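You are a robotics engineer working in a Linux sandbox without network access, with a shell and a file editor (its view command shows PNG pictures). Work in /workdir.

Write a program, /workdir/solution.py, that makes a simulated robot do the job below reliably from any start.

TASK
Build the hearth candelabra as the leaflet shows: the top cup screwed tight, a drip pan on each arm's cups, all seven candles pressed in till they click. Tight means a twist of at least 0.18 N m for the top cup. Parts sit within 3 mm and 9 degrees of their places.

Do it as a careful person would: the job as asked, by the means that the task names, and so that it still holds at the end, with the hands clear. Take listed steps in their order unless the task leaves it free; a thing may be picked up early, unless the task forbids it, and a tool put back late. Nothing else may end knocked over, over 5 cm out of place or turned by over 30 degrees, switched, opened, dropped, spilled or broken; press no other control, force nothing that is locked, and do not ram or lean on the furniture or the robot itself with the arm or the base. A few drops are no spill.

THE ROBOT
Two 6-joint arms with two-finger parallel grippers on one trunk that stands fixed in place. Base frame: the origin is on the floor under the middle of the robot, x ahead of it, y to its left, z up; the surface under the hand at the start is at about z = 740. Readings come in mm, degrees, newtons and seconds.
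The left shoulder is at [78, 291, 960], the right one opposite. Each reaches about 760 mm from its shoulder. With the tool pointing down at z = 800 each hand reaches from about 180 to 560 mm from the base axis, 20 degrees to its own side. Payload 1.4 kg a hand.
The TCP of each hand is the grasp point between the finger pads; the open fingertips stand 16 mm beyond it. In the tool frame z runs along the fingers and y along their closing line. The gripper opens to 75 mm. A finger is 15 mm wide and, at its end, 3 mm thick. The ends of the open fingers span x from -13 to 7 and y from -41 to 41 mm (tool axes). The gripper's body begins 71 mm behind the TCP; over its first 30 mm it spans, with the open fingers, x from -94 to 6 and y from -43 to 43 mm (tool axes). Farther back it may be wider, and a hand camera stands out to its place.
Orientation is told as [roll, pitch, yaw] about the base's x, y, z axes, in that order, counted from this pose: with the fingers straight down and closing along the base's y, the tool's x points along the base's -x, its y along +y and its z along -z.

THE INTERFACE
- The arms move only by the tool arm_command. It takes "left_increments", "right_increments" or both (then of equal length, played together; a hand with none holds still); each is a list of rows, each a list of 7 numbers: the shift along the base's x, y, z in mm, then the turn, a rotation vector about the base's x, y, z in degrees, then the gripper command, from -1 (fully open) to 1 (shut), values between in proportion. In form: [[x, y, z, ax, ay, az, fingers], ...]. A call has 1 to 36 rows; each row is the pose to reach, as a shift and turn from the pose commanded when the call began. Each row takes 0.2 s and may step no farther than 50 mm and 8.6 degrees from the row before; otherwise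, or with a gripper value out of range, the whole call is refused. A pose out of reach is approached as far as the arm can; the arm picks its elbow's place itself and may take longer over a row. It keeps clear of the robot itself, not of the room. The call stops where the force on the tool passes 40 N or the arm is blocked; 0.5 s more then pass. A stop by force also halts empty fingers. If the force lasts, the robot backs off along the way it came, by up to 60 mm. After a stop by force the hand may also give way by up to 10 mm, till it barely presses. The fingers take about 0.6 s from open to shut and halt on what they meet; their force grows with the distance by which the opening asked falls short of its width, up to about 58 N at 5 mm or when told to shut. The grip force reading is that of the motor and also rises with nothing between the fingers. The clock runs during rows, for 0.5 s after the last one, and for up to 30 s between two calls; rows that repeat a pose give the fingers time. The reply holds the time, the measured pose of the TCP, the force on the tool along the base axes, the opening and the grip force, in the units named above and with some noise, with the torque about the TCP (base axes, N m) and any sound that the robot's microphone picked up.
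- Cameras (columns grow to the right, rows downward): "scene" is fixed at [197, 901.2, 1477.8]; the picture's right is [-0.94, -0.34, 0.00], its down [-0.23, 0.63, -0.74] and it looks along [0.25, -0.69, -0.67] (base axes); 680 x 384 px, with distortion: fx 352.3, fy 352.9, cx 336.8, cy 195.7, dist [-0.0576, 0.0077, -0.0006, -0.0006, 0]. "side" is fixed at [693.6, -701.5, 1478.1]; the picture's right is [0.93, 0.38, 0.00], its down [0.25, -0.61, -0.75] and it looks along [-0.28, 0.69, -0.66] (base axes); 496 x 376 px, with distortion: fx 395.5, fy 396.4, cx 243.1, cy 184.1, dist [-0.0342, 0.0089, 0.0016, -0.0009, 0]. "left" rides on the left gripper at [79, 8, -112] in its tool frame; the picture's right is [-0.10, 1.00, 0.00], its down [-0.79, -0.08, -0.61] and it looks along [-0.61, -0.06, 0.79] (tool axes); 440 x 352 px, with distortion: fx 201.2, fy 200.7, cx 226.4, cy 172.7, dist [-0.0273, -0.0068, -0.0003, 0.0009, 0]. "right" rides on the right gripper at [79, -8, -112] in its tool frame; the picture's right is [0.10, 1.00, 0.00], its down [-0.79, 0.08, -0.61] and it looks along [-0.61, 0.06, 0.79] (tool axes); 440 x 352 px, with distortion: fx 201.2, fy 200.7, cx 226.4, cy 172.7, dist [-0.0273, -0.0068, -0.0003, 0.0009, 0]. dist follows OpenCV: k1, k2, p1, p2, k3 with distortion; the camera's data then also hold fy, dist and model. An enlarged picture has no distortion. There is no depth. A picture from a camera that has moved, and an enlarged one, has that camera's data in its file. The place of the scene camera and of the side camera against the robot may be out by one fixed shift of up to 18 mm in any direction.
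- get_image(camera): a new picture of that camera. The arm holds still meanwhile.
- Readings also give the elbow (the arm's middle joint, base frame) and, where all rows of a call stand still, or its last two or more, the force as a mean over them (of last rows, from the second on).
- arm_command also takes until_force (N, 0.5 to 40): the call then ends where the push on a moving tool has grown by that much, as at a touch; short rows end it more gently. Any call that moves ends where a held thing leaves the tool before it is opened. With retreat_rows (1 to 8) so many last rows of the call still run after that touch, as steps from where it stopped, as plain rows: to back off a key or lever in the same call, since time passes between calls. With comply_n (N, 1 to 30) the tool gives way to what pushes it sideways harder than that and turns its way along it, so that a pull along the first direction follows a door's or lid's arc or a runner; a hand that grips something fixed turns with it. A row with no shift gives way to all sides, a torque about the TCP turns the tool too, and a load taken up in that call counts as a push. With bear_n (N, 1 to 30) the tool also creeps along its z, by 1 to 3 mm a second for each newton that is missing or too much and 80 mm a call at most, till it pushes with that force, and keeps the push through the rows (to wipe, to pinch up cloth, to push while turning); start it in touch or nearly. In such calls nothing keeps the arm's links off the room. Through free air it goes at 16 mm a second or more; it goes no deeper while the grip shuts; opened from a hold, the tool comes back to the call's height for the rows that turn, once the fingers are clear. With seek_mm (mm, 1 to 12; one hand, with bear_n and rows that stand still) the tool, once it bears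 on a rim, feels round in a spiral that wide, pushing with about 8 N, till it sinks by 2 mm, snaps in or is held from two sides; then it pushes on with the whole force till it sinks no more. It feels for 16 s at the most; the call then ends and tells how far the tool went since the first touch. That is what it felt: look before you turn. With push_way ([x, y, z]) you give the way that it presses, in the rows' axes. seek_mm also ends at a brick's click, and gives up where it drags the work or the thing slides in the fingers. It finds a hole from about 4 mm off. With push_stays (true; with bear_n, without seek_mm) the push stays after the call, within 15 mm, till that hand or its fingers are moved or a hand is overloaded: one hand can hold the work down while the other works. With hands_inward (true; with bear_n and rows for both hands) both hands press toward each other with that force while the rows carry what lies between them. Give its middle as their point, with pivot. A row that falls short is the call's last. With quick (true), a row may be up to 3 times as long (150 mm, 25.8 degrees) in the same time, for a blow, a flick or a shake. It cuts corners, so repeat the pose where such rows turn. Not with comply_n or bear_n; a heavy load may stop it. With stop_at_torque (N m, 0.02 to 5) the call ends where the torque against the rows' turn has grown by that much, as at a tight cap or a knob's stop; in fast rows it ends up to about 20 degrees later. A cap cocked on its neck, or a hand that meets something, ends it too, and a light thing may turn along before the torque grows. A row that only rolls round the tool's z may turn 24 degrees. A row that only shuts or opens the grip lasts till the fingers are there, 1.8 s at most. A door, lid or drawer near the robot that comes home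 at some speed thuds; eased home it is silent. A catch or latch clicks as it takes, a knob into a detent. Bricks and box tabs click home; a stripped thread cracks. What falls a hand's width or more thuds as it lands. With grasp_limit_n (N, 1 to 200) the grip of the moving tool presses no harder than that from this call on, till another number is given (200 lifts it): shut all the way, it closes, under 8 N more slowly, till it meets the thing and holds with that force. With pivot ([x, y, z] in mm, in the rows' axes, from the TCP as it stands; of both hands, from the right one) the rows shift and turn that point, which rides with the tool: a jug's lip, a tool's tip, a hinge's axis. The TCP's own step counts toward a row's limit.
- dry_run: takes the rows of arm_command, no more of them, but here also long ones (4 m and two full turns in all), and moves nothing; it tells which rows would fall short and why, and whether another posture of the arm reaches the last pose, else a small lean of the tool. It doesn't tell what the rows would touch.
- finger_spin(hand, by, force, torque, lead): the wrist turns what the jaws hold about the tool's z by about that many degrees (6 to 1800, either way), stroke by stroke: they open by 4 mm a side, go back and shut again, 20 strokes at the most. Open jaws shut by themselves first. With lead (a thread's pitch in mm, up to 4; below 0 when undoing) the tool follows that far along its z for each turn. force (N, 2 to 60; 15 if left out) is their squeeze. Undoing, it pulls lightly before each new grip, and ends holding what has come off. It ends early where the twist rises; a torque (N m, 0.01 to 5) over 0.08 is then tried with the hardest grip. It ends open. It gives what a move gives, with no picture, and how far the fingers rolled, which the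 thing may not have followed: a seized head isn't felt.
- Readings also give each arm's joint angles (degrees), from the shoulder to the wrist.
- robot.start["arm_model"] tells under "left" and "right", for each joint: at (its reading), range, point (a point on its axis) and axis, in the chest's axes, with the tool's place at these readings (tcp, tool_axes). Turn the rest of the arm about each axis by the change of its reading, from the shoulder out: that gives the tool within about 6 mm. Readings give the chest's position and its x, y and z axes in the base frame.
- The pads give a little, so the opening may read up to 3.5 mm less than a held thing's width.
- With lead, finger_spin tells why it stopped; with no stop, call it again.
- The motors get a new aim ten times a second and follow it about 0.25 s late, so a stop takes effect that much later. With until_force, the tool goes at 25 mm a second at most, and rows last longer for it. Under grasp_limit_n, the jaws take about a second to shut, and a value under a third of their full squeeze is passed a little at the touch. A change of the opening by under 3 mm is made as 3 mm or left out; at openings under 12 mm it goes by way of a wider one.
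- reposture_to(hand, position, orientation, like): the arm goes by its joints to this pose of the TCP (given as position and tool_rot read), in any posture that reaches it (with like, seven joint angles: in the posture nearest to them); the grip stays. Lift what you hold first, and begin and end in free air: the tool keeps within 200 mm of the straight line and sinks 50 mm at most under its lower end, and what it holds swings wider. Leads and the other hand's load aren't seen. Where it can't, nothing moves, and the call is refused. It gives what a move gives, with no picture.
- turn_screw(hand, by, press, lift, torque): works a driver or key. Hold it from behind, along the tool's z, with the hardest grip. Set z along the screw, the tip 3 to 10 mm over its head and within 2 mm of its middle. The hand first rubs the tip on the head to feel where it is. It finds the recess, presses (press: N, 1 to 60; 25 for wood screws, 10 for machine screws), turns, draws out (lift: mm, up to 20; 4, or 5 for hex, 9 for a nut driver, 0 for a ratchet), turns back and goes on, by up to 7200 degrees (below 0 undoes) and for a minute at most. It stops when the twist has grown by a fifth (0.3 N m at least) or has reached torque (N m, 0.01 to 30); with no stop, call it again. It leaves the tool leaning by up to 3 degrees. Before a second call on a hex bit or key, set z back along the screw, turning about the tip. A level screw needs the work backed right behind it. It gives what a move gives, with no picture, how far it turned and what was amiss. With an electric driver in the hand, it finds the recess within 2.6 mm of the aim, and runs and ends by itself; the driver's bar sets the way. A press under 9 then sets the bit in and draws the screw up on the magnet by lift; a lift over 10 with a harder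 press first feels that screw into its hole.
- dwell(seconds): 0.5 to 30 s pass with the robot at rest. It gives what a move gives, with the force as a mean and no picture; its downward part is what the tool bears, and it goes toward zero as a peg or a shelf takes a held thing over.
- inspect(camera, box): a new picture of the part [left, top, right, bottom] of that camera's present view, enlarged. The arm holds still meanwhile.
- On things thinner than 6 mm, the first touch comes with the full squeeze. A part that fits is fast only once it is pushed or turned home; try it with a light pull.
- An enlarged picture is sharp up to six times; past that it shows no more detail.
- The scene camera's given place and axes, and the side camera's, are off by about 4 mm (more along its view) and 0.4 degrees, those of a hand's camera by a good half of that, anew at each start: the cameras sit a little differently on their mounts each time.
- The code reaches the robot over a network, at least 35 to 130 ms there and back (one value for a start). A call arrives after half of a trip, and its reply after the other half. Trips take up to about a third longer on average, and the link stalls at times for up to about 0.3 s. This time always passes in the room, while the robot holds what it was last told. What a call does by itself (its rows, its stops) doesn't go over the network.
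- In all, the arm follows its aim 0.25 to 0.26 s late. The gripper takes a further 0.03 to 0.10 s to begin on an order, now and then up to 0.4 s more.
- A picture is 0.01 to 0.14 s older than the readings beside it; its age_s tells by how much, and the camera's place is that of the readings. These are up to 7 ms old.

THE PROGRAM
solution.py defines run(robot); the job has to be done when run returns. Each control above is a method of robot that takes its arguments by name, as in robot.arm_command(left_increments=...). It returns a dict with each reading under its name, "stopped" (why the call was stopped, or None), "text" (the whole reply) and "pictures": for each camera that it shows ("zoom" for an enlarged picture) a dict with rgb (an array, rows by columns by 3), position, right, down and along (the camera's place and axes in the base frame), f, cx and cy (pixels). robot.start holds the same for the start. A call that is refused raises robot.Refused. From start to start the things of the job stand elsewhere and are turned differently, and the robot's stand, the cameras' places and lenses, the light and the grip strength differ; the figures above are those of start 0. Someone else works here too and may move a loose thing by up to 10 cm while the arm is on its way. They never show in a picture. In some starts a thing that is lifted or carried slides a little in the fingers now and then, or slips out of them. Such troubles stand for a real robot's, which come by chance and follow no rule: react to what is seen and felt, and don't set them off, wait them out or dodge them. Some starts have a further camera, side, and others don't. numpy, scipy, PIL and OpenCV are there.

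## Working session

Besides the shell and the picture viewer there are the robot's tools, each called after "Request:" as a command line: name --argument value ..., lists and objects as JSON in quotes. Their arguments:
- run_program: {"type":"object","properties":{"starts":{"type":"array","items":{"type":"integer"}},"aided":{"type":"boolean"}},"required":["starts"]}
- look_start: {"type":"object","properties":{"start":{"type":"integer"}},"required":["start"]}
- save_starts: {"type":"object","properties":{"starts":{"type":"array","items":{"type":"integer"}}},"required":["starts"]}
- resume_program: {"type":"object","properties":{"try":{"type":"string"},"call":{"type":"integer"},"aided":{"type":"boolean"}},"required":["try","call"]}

Start 0 reads:
t: 0.0
left_position: [302.0, 151.8, 967.5]
left_tool_rot: [0.5, -1.6, -0.7]
left_contact_force: [0.2, 0.1, 0.4]
left_wrist_torque: [0.01, 0.0, -0.02]
left_gripper_width: 75.0
left_finger_force: 0.0
left_joint angles: [28.1, 9.9, 0.0, 96.3, 72.6, 91.1, 27.4]
left_elbow: [117.9, 268.9, 1220.0]
right_position: [298.2, -151.8, 968.0]
right_tool_rot: [1.3, -0.4, 0.2]
right_contact_force: [0.0, 0.1, -1.3]
right_wrist_torque: [0.02, -0.06, 0.0]
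right_gripper_width: 75.0
right_finger_force: 0.1
right_joint angles: [27.2, 9.4, 0.0, 97.1, 72.6, 89.0, 27.0]
right_elbow: [116.1, -270.8, 1220.0]
chest position: [0.0, -0.1, 960.1]
chest axes: [[1.0, 0.0, 0.0], [0.0, 1.0, 0.0], [0.0, 0.0, 1.0]]
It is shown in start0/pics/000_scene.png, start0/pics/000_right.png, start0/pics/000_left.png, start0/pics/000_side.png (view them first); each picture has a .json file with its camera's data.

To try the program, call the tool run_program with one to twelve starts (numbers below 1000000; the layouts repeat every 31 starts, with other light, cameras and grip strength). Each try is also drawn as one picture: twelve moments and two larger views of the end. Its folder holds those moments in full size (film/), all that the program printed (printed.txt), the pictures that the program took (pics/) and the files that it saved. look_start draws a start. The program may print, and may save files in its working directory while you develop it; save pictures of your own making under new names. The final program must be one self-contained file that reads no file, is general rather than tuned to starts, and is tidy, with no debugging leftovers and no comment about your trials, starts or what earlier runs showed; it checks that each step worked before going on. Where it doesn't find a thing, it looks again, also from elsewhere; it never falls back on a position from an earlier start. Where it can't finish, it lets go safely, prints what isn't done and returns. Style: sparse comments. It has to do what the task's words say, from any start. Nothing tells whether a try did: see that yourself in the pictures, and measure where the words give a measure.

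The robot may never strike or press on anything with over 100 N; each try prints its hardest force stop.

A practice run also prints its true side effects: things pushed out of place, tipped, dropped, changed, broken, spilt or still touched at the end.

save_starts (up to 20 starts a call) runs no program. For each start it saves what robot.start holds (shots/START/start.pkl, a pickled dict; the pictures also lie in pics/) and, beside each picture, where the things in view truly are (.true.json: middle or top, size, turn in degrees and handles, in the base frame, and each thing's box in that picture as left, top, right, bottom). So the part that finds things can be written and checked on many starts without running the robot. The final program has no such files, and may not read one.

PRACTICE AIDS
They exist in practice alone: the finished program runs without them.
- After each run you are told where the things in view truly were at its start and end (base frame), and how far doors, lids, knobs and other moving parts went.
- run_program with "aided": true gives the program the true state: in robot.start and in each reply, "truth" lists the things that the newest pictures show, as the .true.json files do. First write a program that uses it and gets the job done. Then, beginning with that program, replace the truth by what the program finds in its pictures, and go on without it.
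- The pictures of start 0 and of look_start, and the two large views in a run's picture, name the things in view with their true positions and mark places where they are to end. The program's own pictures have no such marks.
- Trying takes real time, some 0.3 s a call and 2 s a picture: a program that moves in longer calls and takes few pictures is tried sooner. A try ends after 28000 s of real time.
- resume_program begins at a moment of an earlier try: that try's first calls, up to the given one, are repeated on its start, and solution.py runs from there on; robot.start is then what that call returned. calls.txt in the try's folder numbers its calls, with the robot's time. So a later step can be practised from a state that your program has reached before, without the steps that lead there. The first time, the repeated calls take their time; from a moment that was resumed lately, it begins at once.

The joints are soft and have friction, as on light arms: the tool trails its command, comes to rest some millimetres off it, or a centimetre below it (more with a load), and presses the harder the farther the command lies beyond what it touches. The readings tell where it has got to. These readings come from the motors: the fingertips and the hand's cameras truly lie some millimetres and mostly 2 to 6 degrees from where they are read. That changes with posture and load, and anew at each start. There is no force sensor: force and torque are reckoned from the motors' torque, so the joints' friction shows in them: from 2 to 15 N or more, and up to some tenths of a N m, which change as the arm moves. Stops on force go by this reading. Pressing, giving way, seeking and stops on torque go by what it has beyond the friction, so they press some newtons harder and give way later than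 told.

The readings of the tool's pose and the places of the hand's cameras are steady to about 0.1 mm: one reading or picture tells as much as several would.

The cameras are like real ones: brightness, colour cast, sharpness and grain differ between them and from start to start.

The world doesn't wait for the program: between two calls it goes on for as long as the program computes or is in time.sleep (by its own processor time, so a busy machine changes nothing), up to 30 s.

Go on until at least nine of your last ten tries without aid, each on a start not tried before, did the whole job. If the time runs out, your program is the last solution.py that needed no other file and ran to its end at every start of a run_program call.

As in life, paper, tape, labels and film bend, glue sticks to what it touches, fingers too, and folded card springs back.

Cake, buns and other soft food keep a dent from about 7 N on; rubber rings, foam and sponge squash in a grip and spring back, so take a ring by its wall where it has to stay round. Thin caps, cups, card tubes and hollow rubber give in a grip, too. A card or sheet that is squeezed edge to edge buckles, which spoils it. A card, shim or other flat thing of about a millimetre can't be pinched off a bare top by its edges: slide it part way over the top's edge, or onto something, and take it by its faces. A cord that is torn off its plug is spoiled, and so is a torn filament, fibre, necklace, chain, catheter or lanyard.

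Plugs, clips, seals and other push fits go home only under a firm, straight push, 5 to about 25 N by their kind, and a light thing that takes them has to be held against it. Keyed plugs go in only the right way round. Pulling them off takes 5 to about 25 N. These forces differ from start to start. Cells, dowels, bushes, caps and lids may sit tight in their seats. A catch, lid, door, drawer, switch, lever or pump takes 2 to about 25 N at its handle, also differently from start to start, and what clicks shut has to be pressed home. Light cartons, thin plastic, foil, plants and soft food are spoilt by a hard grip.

```bash
cd /workdir; ls -laR . | head -60; cat start0/pics/*.json; nproc; python3 --version; pip list 2>/dev/null
```

```text
.:
total 16
drwxr-xr-x  4 agent agent 4096 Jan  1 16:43 .
drwxr-xr-x 22 root  root  4096 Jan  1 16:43 ..
drwxr-xr-x  2 agent agent 4096 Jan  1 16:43 pics
drwxr-xr-x  3 agent agent 4096 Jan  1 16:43 start0

./pics:
total 8
drwxr-xr-x 2 agent agent 4096 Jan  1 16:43 .
drwxr-xr-x 4 agent agent 4096 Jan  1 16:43 ..

./start0:
total 12
drwxr-xr-x 3 agent agent 4096 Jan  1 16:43 .
drwxr-xr-x 4 agent agent 4096 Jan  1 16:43 ..
drwxr-xr-x 2 agent agent 4096 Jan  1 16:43 pics

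./start0/pics:
total 1148
drwxr-xr-x 2 agent agent   4096 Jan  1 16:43 .
drwxr-xr-x 3 agent agent   4096 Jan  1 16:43 ..
-rw-r--r-- 1 agent agent    274 Jan  1  1970 000_left.json
-rw-r--r-- 1 agent agent 201397 Jan  1  1970 000_left.png
-rw-r--r-- 1 agent agent    277 Jan  1  1970 000_right.json
-rw-r--r-- 1 agent agent 254059 Jan  1  1970 000_right.png
-rw-r--r-- 1 agent agent    276 Jan  1  1970 000_scene.json
-rw-r--r-- 1 agent agent 416042 Jan  1  1970 000_scene.png
-rw-r--r-- 1 agent agent    273 Jan  1  1970 000_side.json
-rw-r--r-- 1 agent agent 268825 Jan  1  1970 000_side.png
{"position": [218.7, 158.7, 1078.0], "right": [0.108, 0.9941, 0.0106], "down": [0.7701, -0.0904, 0.6315], "along": [0.6287, -0.06, -0.7754], "f": 201.2, "cx": 226.4, "cy": 172.7, "fy": 200.7, "dist": [-0.0273, -0.0068, -0.0003, 0.0009, 0], "model": "radial", "age_s": 0.044}{"position": [218.6, -163.1, 1079.6], "right": [-0.1027, 0.9945, 0.0214], "down": [0.7837, 0.0677, 0.6174], "along": [0.6126, 0.0802, -0.7863], "f": 201.2, "cx": 226.4, "cy": 172.7, "fy": 200.7, "dist": [-0.0273, -0.0068, -0.0003, 0.0009, 0], "model": "radial", "age_s": 0.048}{"position": [197.0, 901.2, 1477.8], "right": [-0.9396, -0.3422, 0.0], "down": [-0.231, 0.6341, -0.7379], "along": [0.2525, -0.6934, -0.6749], "f": 352.3, "cx": 336.8, "cy": 195.7, "fy": 352.9, "dist": [-0.0576, 0.0077, -0.0006, -0.0006, 0], "model": "radial", "age_s": 0.053}{"position": [693.6, -701.5, 1478.1], "right": [0.927, 0.375, 0.0], "down": [0.2485, -0.6143, -0.7489], "along": [-0.2808, 0.6943, -0.6627], "f": 395.5, "cx": 243.1, "cy": 184.1, "fy": 396.4, "dist": [-0.0342, 0.0089, 0.0016, -0.0009, 0], "model": "radial", "age_s": 0.051}2
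Python 3.13.15
```

View /workdir/start0/pics/000_scene.png

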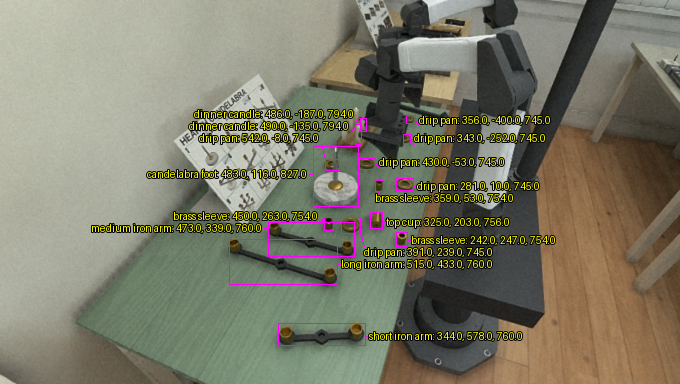

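View /workdir/start0/pics/000_side.png

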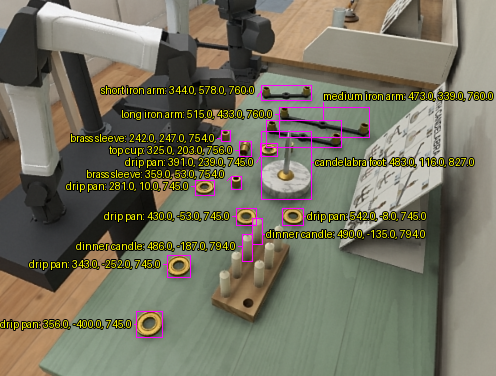

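View /workdir/start0/pics/000_left.png

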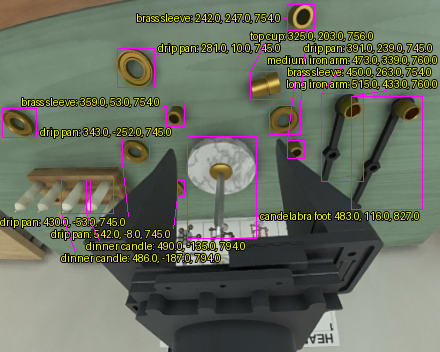

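View /workdir/start0/pics/000_right.png

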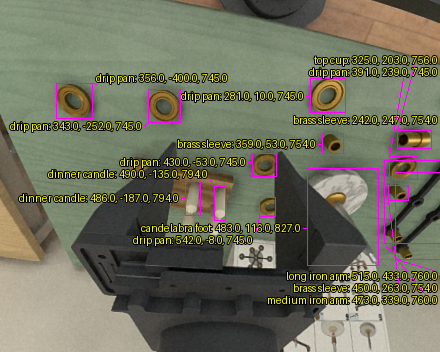

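Request:
save_starts --starts '[0,1,2,3,4,5,6,7,8,9,10,11,12,13,14,15,16,17,18,19]'

```text
shots/0: start.pkl, pics/000_scene.true.json, pics/000_right.true.json, pics/000_left.true.json, pics/000_side.true.json
shots/1: start.pkl, pics/000_scene.true.json, pics/000_right.true.json, pics/000_left.true.json, pics/000_side.true.json
shots/2: start.pkl, pics/000_scene.true.json, pics/000_right.true.json, pics/000_left.true.json, pics/000_side.true.json
shots/3: start.pkl, pics/000_scene.true.json, pics/000_right.true.json, pics/000_left.true.json, pics/000_side.true.json
shots/4: start.pkl, pics/000_scene.true.json, pics/000_right.true.json, pics/000_left.true.json, pics/000_side.true.json
shots/5: start.pkl, pics/000_scene.true.json, pics/000_right.true.json, pics/000_left.true.json, pics/000_side.true.json
shots/6: start.pkl, pics/000_scene.true.json, pics/000_right.true.json, pics/000_left.true.json, pics/000_side.true.json
shots/7: start.pkl, pics/000_scene.true.json, pics/000_right.true.json, pics/000_left.true.json, pics/000_side.true.json
shots/8: start.pkl, pics/000_scene.true.json, pics/000_right.true.json, pics/000_left.true.json, pics/000_side.true.json
shots/9: start.pkl, pics/000_scene.true.json, pics/000_right.true.json, pics/000_left.true.json, pics/000_side.true.json
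shots/10: start.pkl, pics/000_scene.true.json, pics/000_right.true.json, pics/000_left.true.json, pics/000_side.true.json
shots/11: start.pkl, pics/000_scene.true.json, pics/000_right.true.json, pics/000_left.true.json, pics/000_side.true.json
shots/12: start.pkl, pics/000_scene.true.json, pics/000_right.true.json, pics/000_left.true.json, pics/000_side.true.json
shots/13: start.pkl, pics/000_scene.true.json, pics/000_right.true.json, pics/000_left.true.json, pics/000_side.true.json
shots/14: start.pkl, pics/000_scene.true.json, pics/000_right.true.json, pics/000_left.true.json, pics/000_side.true.json
shots/15: start.pkl, pics/000_scene.true.json, pics/000_right.true.json, pics/000_left.true.json, pics/000_side.true.json
shots/16: start.pkl, pics/000_scene.true.json, pics/000_right.true.json, pics/000_left.true.json, pics/000_side.true.json
shots/17: start.pkl, pics/000_scene.true.json, pics/000_right.true.json, pics/000_left.true.json, pics/000_side.true.json
shots/18: start.pkl, pics/000_scene.true.json, pics/000_right.true.json, pics/000_left.true.json, pics/000_side.true.json
shots/19: start.pkl, pics/000_scene.true.json, pics/000_right.true.json, pics/000_left.true.json, pics/000_side.true.json
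```

```bash
cd /workdir; ls -R shots | head -40; ls pics | head -30; python3 -c "
import numpy, scipy, cv2, PIL; print(numpy.__version__, scipy.__version__, cv2.__version__, PIL.__version__)
try:
    import torch; print(torch.__version__)
except Exception as e: print(e)
try:
    import matplotlib; print(matplotlib.__version__)
except Exception as e: print(e)
try:
    import sklearn; print(sklearn.__version__)
except Exception as e: print(e)
"; which gcc g++ cc clang; free -g
```

```text
shots:
0
1
10
11
12
13
14
15
16
17
18
19
2
3
4
5
6
7
8
9

shots/0:
pics
start.pkl

shots/0/pics:
000_left.json
000_left.png
000_left.true.json
000_right.json
000_right.png
000_right.true.json
000_scene.json
000_scene.png
000_scene.true.json
000_side.json
000_side.png
000_side.true.json

2.3.5 1.16.1 4.12.0 12.3.0
No module named 'torch'
No module named 'matplotlib'
No module named 'sklearn'
               total        used        free      shared  buff/cache   available
Mem:               3           0           3           0           0           3
Swap:              0           0           0which: no gcc in (/usr/local/sbin:/usr/local/bin:/usr/sbin:/usr/bin:/sbin:/bin)
which: no g++ in (/usr/local/sbin:/usr/local/bin:/usr/sbin:/usr/bin:/sbin:/bin)
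which: no cc in (/usr/local/sbin:/usr/local/bin:/usr/sbin:/usr/bin:/sbin:/bin)
which: no clang in (/usr/local/sbin:/usr/local/bin:/usr/sbin:/usr/bin:/sbin:/bin)
```

```bash
cd /workdir; cat shots/0/pics/000_scene.true.json; echo; cat shots/0/pics/000_side.true.json; echo; python3 -c "
import pickle
d=pickle.load(open('shots/0/start.pkl','rb'))
for k,v in d.items():
    if k=='pictures':
        for c,p in v.items(): print(c,{a:(b if a!='rgb' else b.shape) for a,b in p.items()})
    else: print(k,repr(v))
"; ls shots/*/pics/*side.png
```

```text
{"time_s": 0.0, "things": [{"name": "candelabra foot", "centre": [483.0, 116.0, 827.0], "size": [140.0, 140.0, 174.0], "yaw": 91.0, "tilt": 0, "foot_top_z": [740.0, 914.0], "box": [313, 146, 358, 206]}, {"name": "brass sleeve", "centre": [242.0, 247.0, 754.0], "size": [25.0, 25.0, 28.0], "yaw": 20.0, "tilt": 0, "foot_top_z": [740.0, 768.0], "box": [396, 232, 407, 246]}, {"name": "long iron arm", "centre": [515.0, 433.0, 760.0], "size": [306.0, 36.0, 40.0], "yaw": 0.0, "tilt": 0, "foot_top_z": [740.0, 780.0], "box": [229, 239, 337, 284]}, {"name": "brass sleeve", "centre": [450.0, 263.0, 754.0], "size": [25.0, 25.0, 28.0], "yaw": 71.0, "tilt": 0, "foot_top_z": [740.0, 768.0], "box": [324, 217, 333, 230]}, {"name": "medium iron arm", "centre": [473.0, 339.0, 760.0], "size": [246.0, 36.0, 40.0], "yaw": 1.0, "tilt": 0, "foot_top_z": [740.0, 780.0], "box": [268, 222, 354, 256]}, {"name": "brass sleeve", "centre": [359.0, 53.0, 754.0], "size": [25.0, 25.0, 28.0], "yaw": 158.0, "tilt": 0, "foot_top_z": [740.0, 768.0], "box": [375, 180, 383, 191]}, {"name": "short iron arm", "centre": [344.0, 578.0, 760.0], "size": [186.0, 36.0, 40.0], "yaw": 23.0, "tilt": 0, "foot_top_z": [740.0, 780.0], "box": [278, 323, 365, 345]}, {"name": "drip pan",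 "centre": [281.0, 10.0, 745.0], "size": [52.0, 52.0, 10.0], "yaw": 154.0, "tilt": 0, "foot_top_z": [740.0, 750.0], "box": [396, 178, 413, 190]}, {"name": "drip pan", "centre": [430.0, -53.0, 745.0], "size": [52.0, 52.0, 10.0], "yaw": 163.0, "tilt": 0, "foot_top_z": [740.0, 750.0], "box": [359, 158, 375, 169]}, {"name": "drip pan", "centre": [343.0, -252.0, 745.0], "size": [52.0, 52.0, 10.0], "yaw": 151.0, "tilt": 0, "foot_top_z": [740.0, 750.0], "box": [403, 134, 410, 143]}, {"name": "drip pan", "centre": [391.0, 239.0, 745.0], "size": [52.0, 52.0, 10.0], "yaw": 92.0, "tilt": 0, "foot_top_z": [740.0, 750.0], "box": [341, 217, 360, 233]}, {"name": "drip pan", "centre": [356.0, -400.0, 745.0], "size": [52.0, 52.0, 10.0], "yaw": 13.0, "tilt": 0, "foot_top_z": [740.0, 750.0], "box": [406, 115, 415, 123]}, {"name": "drip pan", "centre": [542.0, -8.0, 745.0], "size": [52.0, 52.0, 10.0], "yaw": -50.0, "tilt": 0, "foot_top_z": [740.0, 750.0], "box": [325, 159, 339, 170]}, {"name": "top cup", "centre": [325.0, 203.0, 756.0], "size": [32.0, 32.0, 41.0], "yaw": -78.0, "tilt": 90, "foot_top_z": [740.0, 772.0], "box": [370, 212, 382, 228]}, {"name": "dinner candle", "centre": [490.0, -135.0, 794.0], "size": [20.0, 20.0, 96.0], "yaw": -94.0, "tilt": 0, "foot_top_z": [746.0, 842.0], "box": [355, 124, 361, 144]}, {"name": "dinner candle", "centre": [486.0, -187.0, 794.0], "size": [20.0, 20.0, 96.0], "yaw": -94.0, "tilt": 0, "foot_top_z": [746.0, 842.0], "box": [360, 118, 366, 131]}]}
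{"time_s": 0.0, "things": [{"name": "candelabra foot", "centre": [483.0, 116.0, 827.0], "size": [140.0, 140.0, 174.0], "yaw": 91.0, "tilt": 0, "foot_top_z": [740.0, 914.0], "box": [261, 131, 311, 199]}, {"name": "brass sleeve", "centre": [242.0, 247.0, 754.0], "size": [25.0, 25.0, 28.0], "yaw": 20.0, "tilt": 0, "foot_top_z": [740.0, 768.0], "box": [221, 130, 230, 141]}, {"name": "long iron arm", "centre": [515.0, 433.0, 760.0], "size": [306.0, 36.0, 40.0], "yaw": 0.0, "tilt": 0, "foot_top_z": [740.0, 780.0], "box": [279, 107, 369, 137]}, {"name": "brass sleeve", "centre": [450.0, 263.0, 754.0], "size": [25.0, 25.0, 28.0], "yaw": 71.0, "tilt": 0, "foot_top_z": [740.0, 768.0]}, {"name": "medium iron arm", "centre": [473.0, 339.0, 760.0], "size": [246.0, 36.0, 40.0], "yaw": 1.0, "tilt": 0, "foot_top_z": [740.0, 780.0], "box": [266, 120, 341, 147]}, {"name": "brass sleeve", "centre": [359.0, 53.0, 754.0], "size": [25.0, 25.0, 28.0], "yaw": 158.0, "tilt": 0, "foot_top_z": [740.0, 768.0], "box": [231, 176, 241, 189]}, {"name": "short iron arm", "centre": [344.0, 578.0, 760.0], "size": [186.0, 36.0, 40.0], "yaw": 23.0, "tilt": 0, "foot_top_z": [740.0, 780.0], "box": [261, 85, 311, 100]}, {"name": "drip pan", "centre": [281.0, 10.0, 745.0], "size": [52.0, 52.0, 10.0], "yaw": 154.0, "tilt": 0, "foot_top_z": [740.0, 750.0], "box": [195, 180, 214, 195]}, {"name": "drip pan", "centre": [430.0, -53.0, 745.0], "size": [52.0, 52.0, 10.0], "yaw": 163.0, "tilt": 0, "foot_top_z": [740.0, 750.0], "box": [236, 208, 256, 225]}, {"name": "drip pan", "centre": [343.0, -252.0, 745.0], "size": [52.0, 52.0, 10.0], "yaw": 151.0, "tilt": 0, "foot_top_z": [740.0, 750.0], "box": [167, 255, 190, 277]}, {"name": "drip pan", "centre": [391.0, 239.0, 745.0], "size": [52.0, 52.0, 10.0], "yaw": 92.0, "tilt":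 0, "foot_top_z": [740.0, 750.0], "box": [260, 143, 277, 156]}, {"name": "drip pan", "centre": [356.0, -400.0, 745.0], "size": [52.0, 52.0, 10.0], "yaw": 13.0, "tilt": 0, "foot_top_z": [740.0, 750.0], "box": [136, 311, 162, 337]}, {"name": "drip pan", "centre": [542.0, -8.0, 745.0], "size": [52.0, 52.0, 10.0], "yaw": -50.0, "tilt": 0, "foot_top_z": [740.0, 750.0], "box": [282, 208, 303, 225]}, {"name": "top cup", "centre": [325.0, 203.0, 756.0], "size": [32.0, 32.0, 41.0], "yaw": -78.0, "tilt": 90, "foot_top_z": [740.0, 772.0], "box": [239, 141, 251, 156]}, {"name": "dinner candle", "centre": [490.0, -135.0, 794.0], "size": [20.0, 20.0, 96.0], "yaw": -94.0, "tilt": 0, "foot_top_z": [746.0, 842.0], "box": [252, 218, 262, 244]}, {"name": "dinner candle", "centre": [486.0, -187.0, 794.0], "size": [20.0, 20.0, 96.0], "yaw": -94.0, "tilt": 0, "foot_top_z": [746.0, 842.0], "box": [242, 234, 252, 261]}]}
stopped None
text 't: 0.0\nleft_position: [302.0, 151.8, 967.5]\nleft_tool_rot: [0.5, -1.6, -0.7]\nleft_contact_force: [0.2, 0.1, 0.4]\nleft_wrist_torque: [0.01, 0.0, -0.02]\nleft_gripper_width: 75.0\nleft_finger_force: 0.0\nleft_joint angles: [28.1, 9.9, 0.0, 96.3, 72.6, 91.1, 27.4]\nleft_elbow: [117.9, 268.9, 1220.0]\nright_position: [298.2, -151.8, 968.0]\nright_tool_rot: [1.3, -0.4, 0.2]\nright_contact_force: [0.0, 0.1, -1.3]\nright_wrist_torque: [0.02, -0.06, 0.0]\nright_gripper_width: 75.0\nright_finger_force: 0.1\nright_joint angles: [27.2, 9.4, 0.0, 97.1, 72.6, 89.0, 27.0]\nright_elbow: [116.1, -270.8, 1220.0]\nchest position: [0.0, -0.1, 960.1]\nchest axes: [[1.0, 0.0, 0.0], [0.0, 1.0, 0.0], [0.0, 0.0, 1.0]]'
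t 0.0
left_position [302.0, 151.8, 967.5]
left_tool_rot [0.5, -1.6, -0.7]
left_contact_force [0.2, 0.1, 0.4]
left_wrist_torque [0.01, 0.0, -0.02]
left_gripper_width 75.0
left_finger_force 0.0
left_joint angles [28.1, 9.9, 0.0, 96.3, 72.6, 91.1, 27.4]
left_elbow [117.9, 268.9, 1220.0]
right_position [298.2, -151.8, 968.0]
right_tool_rot [1.3, -0.4, 0.2]
right_contact_force [0.0, 0.1, -1.3]
right_wrist_torque [0.02, -0.06, 0.0]
right_gripper_width 75.0
right_finger_force 0.1
right_joint angles [27.2, 9.4, 0.0, 97.1, 72.6, 89.0, 27.0]
right_elbow [116.1, -270.8, 1220.0]
chest position [0.0, -0.1, 960.1]
chest axes [[1.0, 0.0, 0.0], [0.0, 1.0, 0.0], [0.0, 0.0, 1.0]]
scene {'position': array([ 197. ,  901.2, 1477.8]), 'right': array([-0.9396, -0.3422,  0.    ]), 'down': array([-0.231 ,  0.6341, -0.7379]), 'along': array([ 0.2525, -0.6934, -0.6749]), 'f': 352.3, 'cx': 336.8, 'cy': 195.7, 'fy': 352.9, 'dist': array([-0.0576,  0.0077, -0.0006, -0.0006,  0.    ]), 'model': 'radial', 'age_s': 0.053, 'rgb': (384, 680, 3)}
right {'position': array([ 218.6, -163.1, 1079.6]), 'right': array([-0.1027,  0.9945,  0.0214]), 'down': array([0.7837, 0.0677, 0.6174]), 'along': array([ 0.6126,  0.0802, -0.7863]), 'f': 201.2, 'cx': 226.4, 'cy': 172.7, 'fy': 200.7, 'dist': array([-0.0273, -0.0068, -0.0003,  0.0009,  0.    ]), 'model': 'radial', 'age_s': 0.048, 'rgb': (352, 440, 3)}
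left {'position': array([ 218.7,  158.7, 1078. ]), 'right': array([0.108 , 0.9941, 0.0106]), 'down': array([ 0.7701, -0.0904,  0.6315]), 'along': array([ 0.6287, -0.06  , -0.7754]), 'f': 201.2, 'cx': 226.4, 'cy': 172.7, 'fy': 200.7, 'dist': array([-0.0273, -0.0068, -0.0003,  0.0009,  0.    ]), 'model': 'radial', 'age_s': 0.044, 'rgb': (352, 440, 3)}
side {'position': array([ 693.6, -701.5, 1478.1]), 'right': array([0.927, 0.375, 0.   ]), 'down': array([ 0.2485, -0.6143, -0.7489]), 'along': array([-0.2808,  0.6943, -0.6627]), 'f': 395.5, 'cx': 243.1, 'cy': 184.1, 'fy': 396.4, 'dist': array([-0.0342,  0.0089,  0.0016, -0.0009,  0.    ]), 'model': 'radial', 'age_s': 0.051, 'rgb': (376, 496, 3)}
arm_model {'left': {'at': [28.05, 9.94, 0.0, 96.32, 72.58, 91.14, 27.39], 'range': [[-148.0, 173.0], [-88.0, 118.0], [0.0, 0.0], [2.0, 175.0], [-88.0, 88.0], [2.0, 178.0], [-118.0, 118.0]], 'point': [[60.0, 300.0, -40.9], [77.6, 290.6, 0.0], [77.6, 290.6, 0.0], [117.9, 269.1, 260.0], [340.2, 150.6, 249.0], [376.4, 131.4, 175.8], [342.5, 150.2, 139.8]], 'axis': [[0.0, 0.0, -1.0], [0.4703, 0.8825, 0.0], [0.0, 0.0, 0.0], [0.4703, 0.8825, 0.0], [0.4703, 0.8825, 0.0], [0.8823, -0.4702, 0.0201], [-0.0271, -0.0081, 0.9996]], 'slides': [False, False, False, False, False, False, False], 'tcp': [302.1, 151.8, 7.6], 'tool_axes': [[-0.9996, 0.0115, -0.0271], [0.0113, 0.9999, 0.0084], [0.0271, 0.0081, -0.9996]]}, 'right': {'at': [27.25, 9.36, 0.0, 97.09, 72.61, 89.03, 27.01], 'range': [[-148.0, 173.0], [-88.0, 118.0], [0.0, 0.0], [2.0, 175.0], [-88.0, 88.0], [2.0, 178.0], [-118.0, 118.0]], 'point': [[60.0, -300.0, -40.9], [77.8, -290.8, 0.0], [77.8, -290.8, 0.0], [115.9, -271.2, 260.5], [339.9, -155.8, 248.6], [376.1, -137.2, 175.3], [341.3, -154.5, 139.3]], 'axis': [[0.0, 0.0, 1.0], [-0.4579, 0.889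, 0.0], [0.0, 0.0, 0.0], [-0.4579, 0.889, 0.0], [-0.4579, 0.889, 0.0], [-0.8889, -0.4578, -0.0162], [0.0067, 0.0225, -0.9997]], 'slides': [False, False, False, False, False, False, False], 'tcp': [298.1, -151.7, 8.1], 'tool_axes': [[-1.0, -0.0043, -0.0068], [-0.0044, 0.9997, 0.0225], [0.0067, 0.0225, -0.9997]]}}
shots/0/pics/000_side.png
shots/1/pics/000_side.png
shots/10/pics/000_side.png
shots/11/pics/000_side.png
shots/12/pics/000_side.png
shots/13/pics/000_side.png
shots/14/pics/000_side.png
shots/15/pics/000_side.png
shots/16/pics/000_side.png
shots/17/pics/000_side.png
shots/18/pics/000_side.png
shots/19/pics/000_side.png
shots/2/pics/000_side.png
shots/3/pics/000_side.png
shots/4/pics/000_side.png
shots/5/pics/000_side.png
shots/6/pics/000_side.png
shots/7/pics/000_side.png
shots/8/pics/000_side.png
shots/9/pics/000_side.png
```

Request:
save_starts --starts '[20,21,22,23,24,25,26,27,28,29,30]'

```text
shots/20: start.pkl, pics/000_scene.true.json, pics/000_right.true.json, pics/000_left.true.json, pics/000_side.true.json
shots/21: start.pkl, pics/000_scene.true.json, pics/000_right.true.json, pics/000_left.true.json, pics/000_side.true.json
shots/22: start.pkl, pics/000_scene.true.json, pics/000_right.true.json, pics/000_left.true.json, pics/000_side.true.json
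shots/23: start.pkl, pics/000_scene.true.json, pics/000_right.true.json, pics/000_left.true.json, pics/000_side.true.json
shots/24: start.pkl, pics/000_scene.true.json, pics/000_right.true.json, pics/000_left.true.json, pics/000_side.true.json
shots/25: start.pkl, pics/000_scene.true.json, pics/000_right.true.json, pics/000_left.true.json, pics/000_side.true.json
shots/26: start.pkl, pics/000_scene.true.json, pics/000_right.true.json, pics/000_left.true.json, pics/000_side.true.json
shots/27: start.pkl, pics/000_scene.true.json, pics/000_right.true.json, pics/000_left.true.json, pics/000_side.true.json
shots/28: start.pkl, pics/000_scene.true.json, pics/000_right.true.json, pics/000_left.true.json, pics/000_side.true.json
shots/29: start.pkl, pics/000_scene.true.json, pics/000_right.true.json, pics/000_left.true.json, pics/000_side.true.json
shots/30: start.pkl, pics/000_scene.true.json, pics/000_right.true.json, pics/000_left.true.json, pics/000_side.true.json
```

```bash
cd /workdir; ls shots/*/pics/*side.png | wc -l; mkdir -p tmp; cat > tmp/mont.py <<'E'
import pickle, numpy as np, cv2
ims=[]
for s in range(31):
    d=pickle.load(open(f'shots/{s}/start.pkl','rb'))
    im=d['scene']['rgb'] if 'scene' in d else d['pictures']['scene']['rgb']
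    im=cv2.resize(im,(680,384))
    im=im.copy(); cv2.putText(im,str(s),(5,25),0,1,(255,0,0),2)
    ims.append(im)
while len(ims)%9: ims.append(np.zeros_like(ims[0]))
for k in range(len(ims)//9):
    m=np.vstack([np.hstack(ims[k*9+r*3:k*9+r*3+3]) for r in range(3)])
    cv2.imwrite(f'tmp/m{k}.png',m[...,::-1])
print(list(d.keys()))
E
python3 tmp/mont.py
```

```text
31
['stopped', 'text', 't', 'left_position', 'left_tool_rot', 'left_contact_force', 'left_wrist_torque', 'left_gripper_width', 'left_finger_force', 'left_joint angles', 'left_elbow', 'right_position', 'right_tool_rot', 'right_contact_force', 'right_wrist_torque', 'right_gripper_width', 'right_finger_force', 'right_joint angles', 'right_elbow', 'chest position', 'chest axes', 'pictures', 'arm_model']
```

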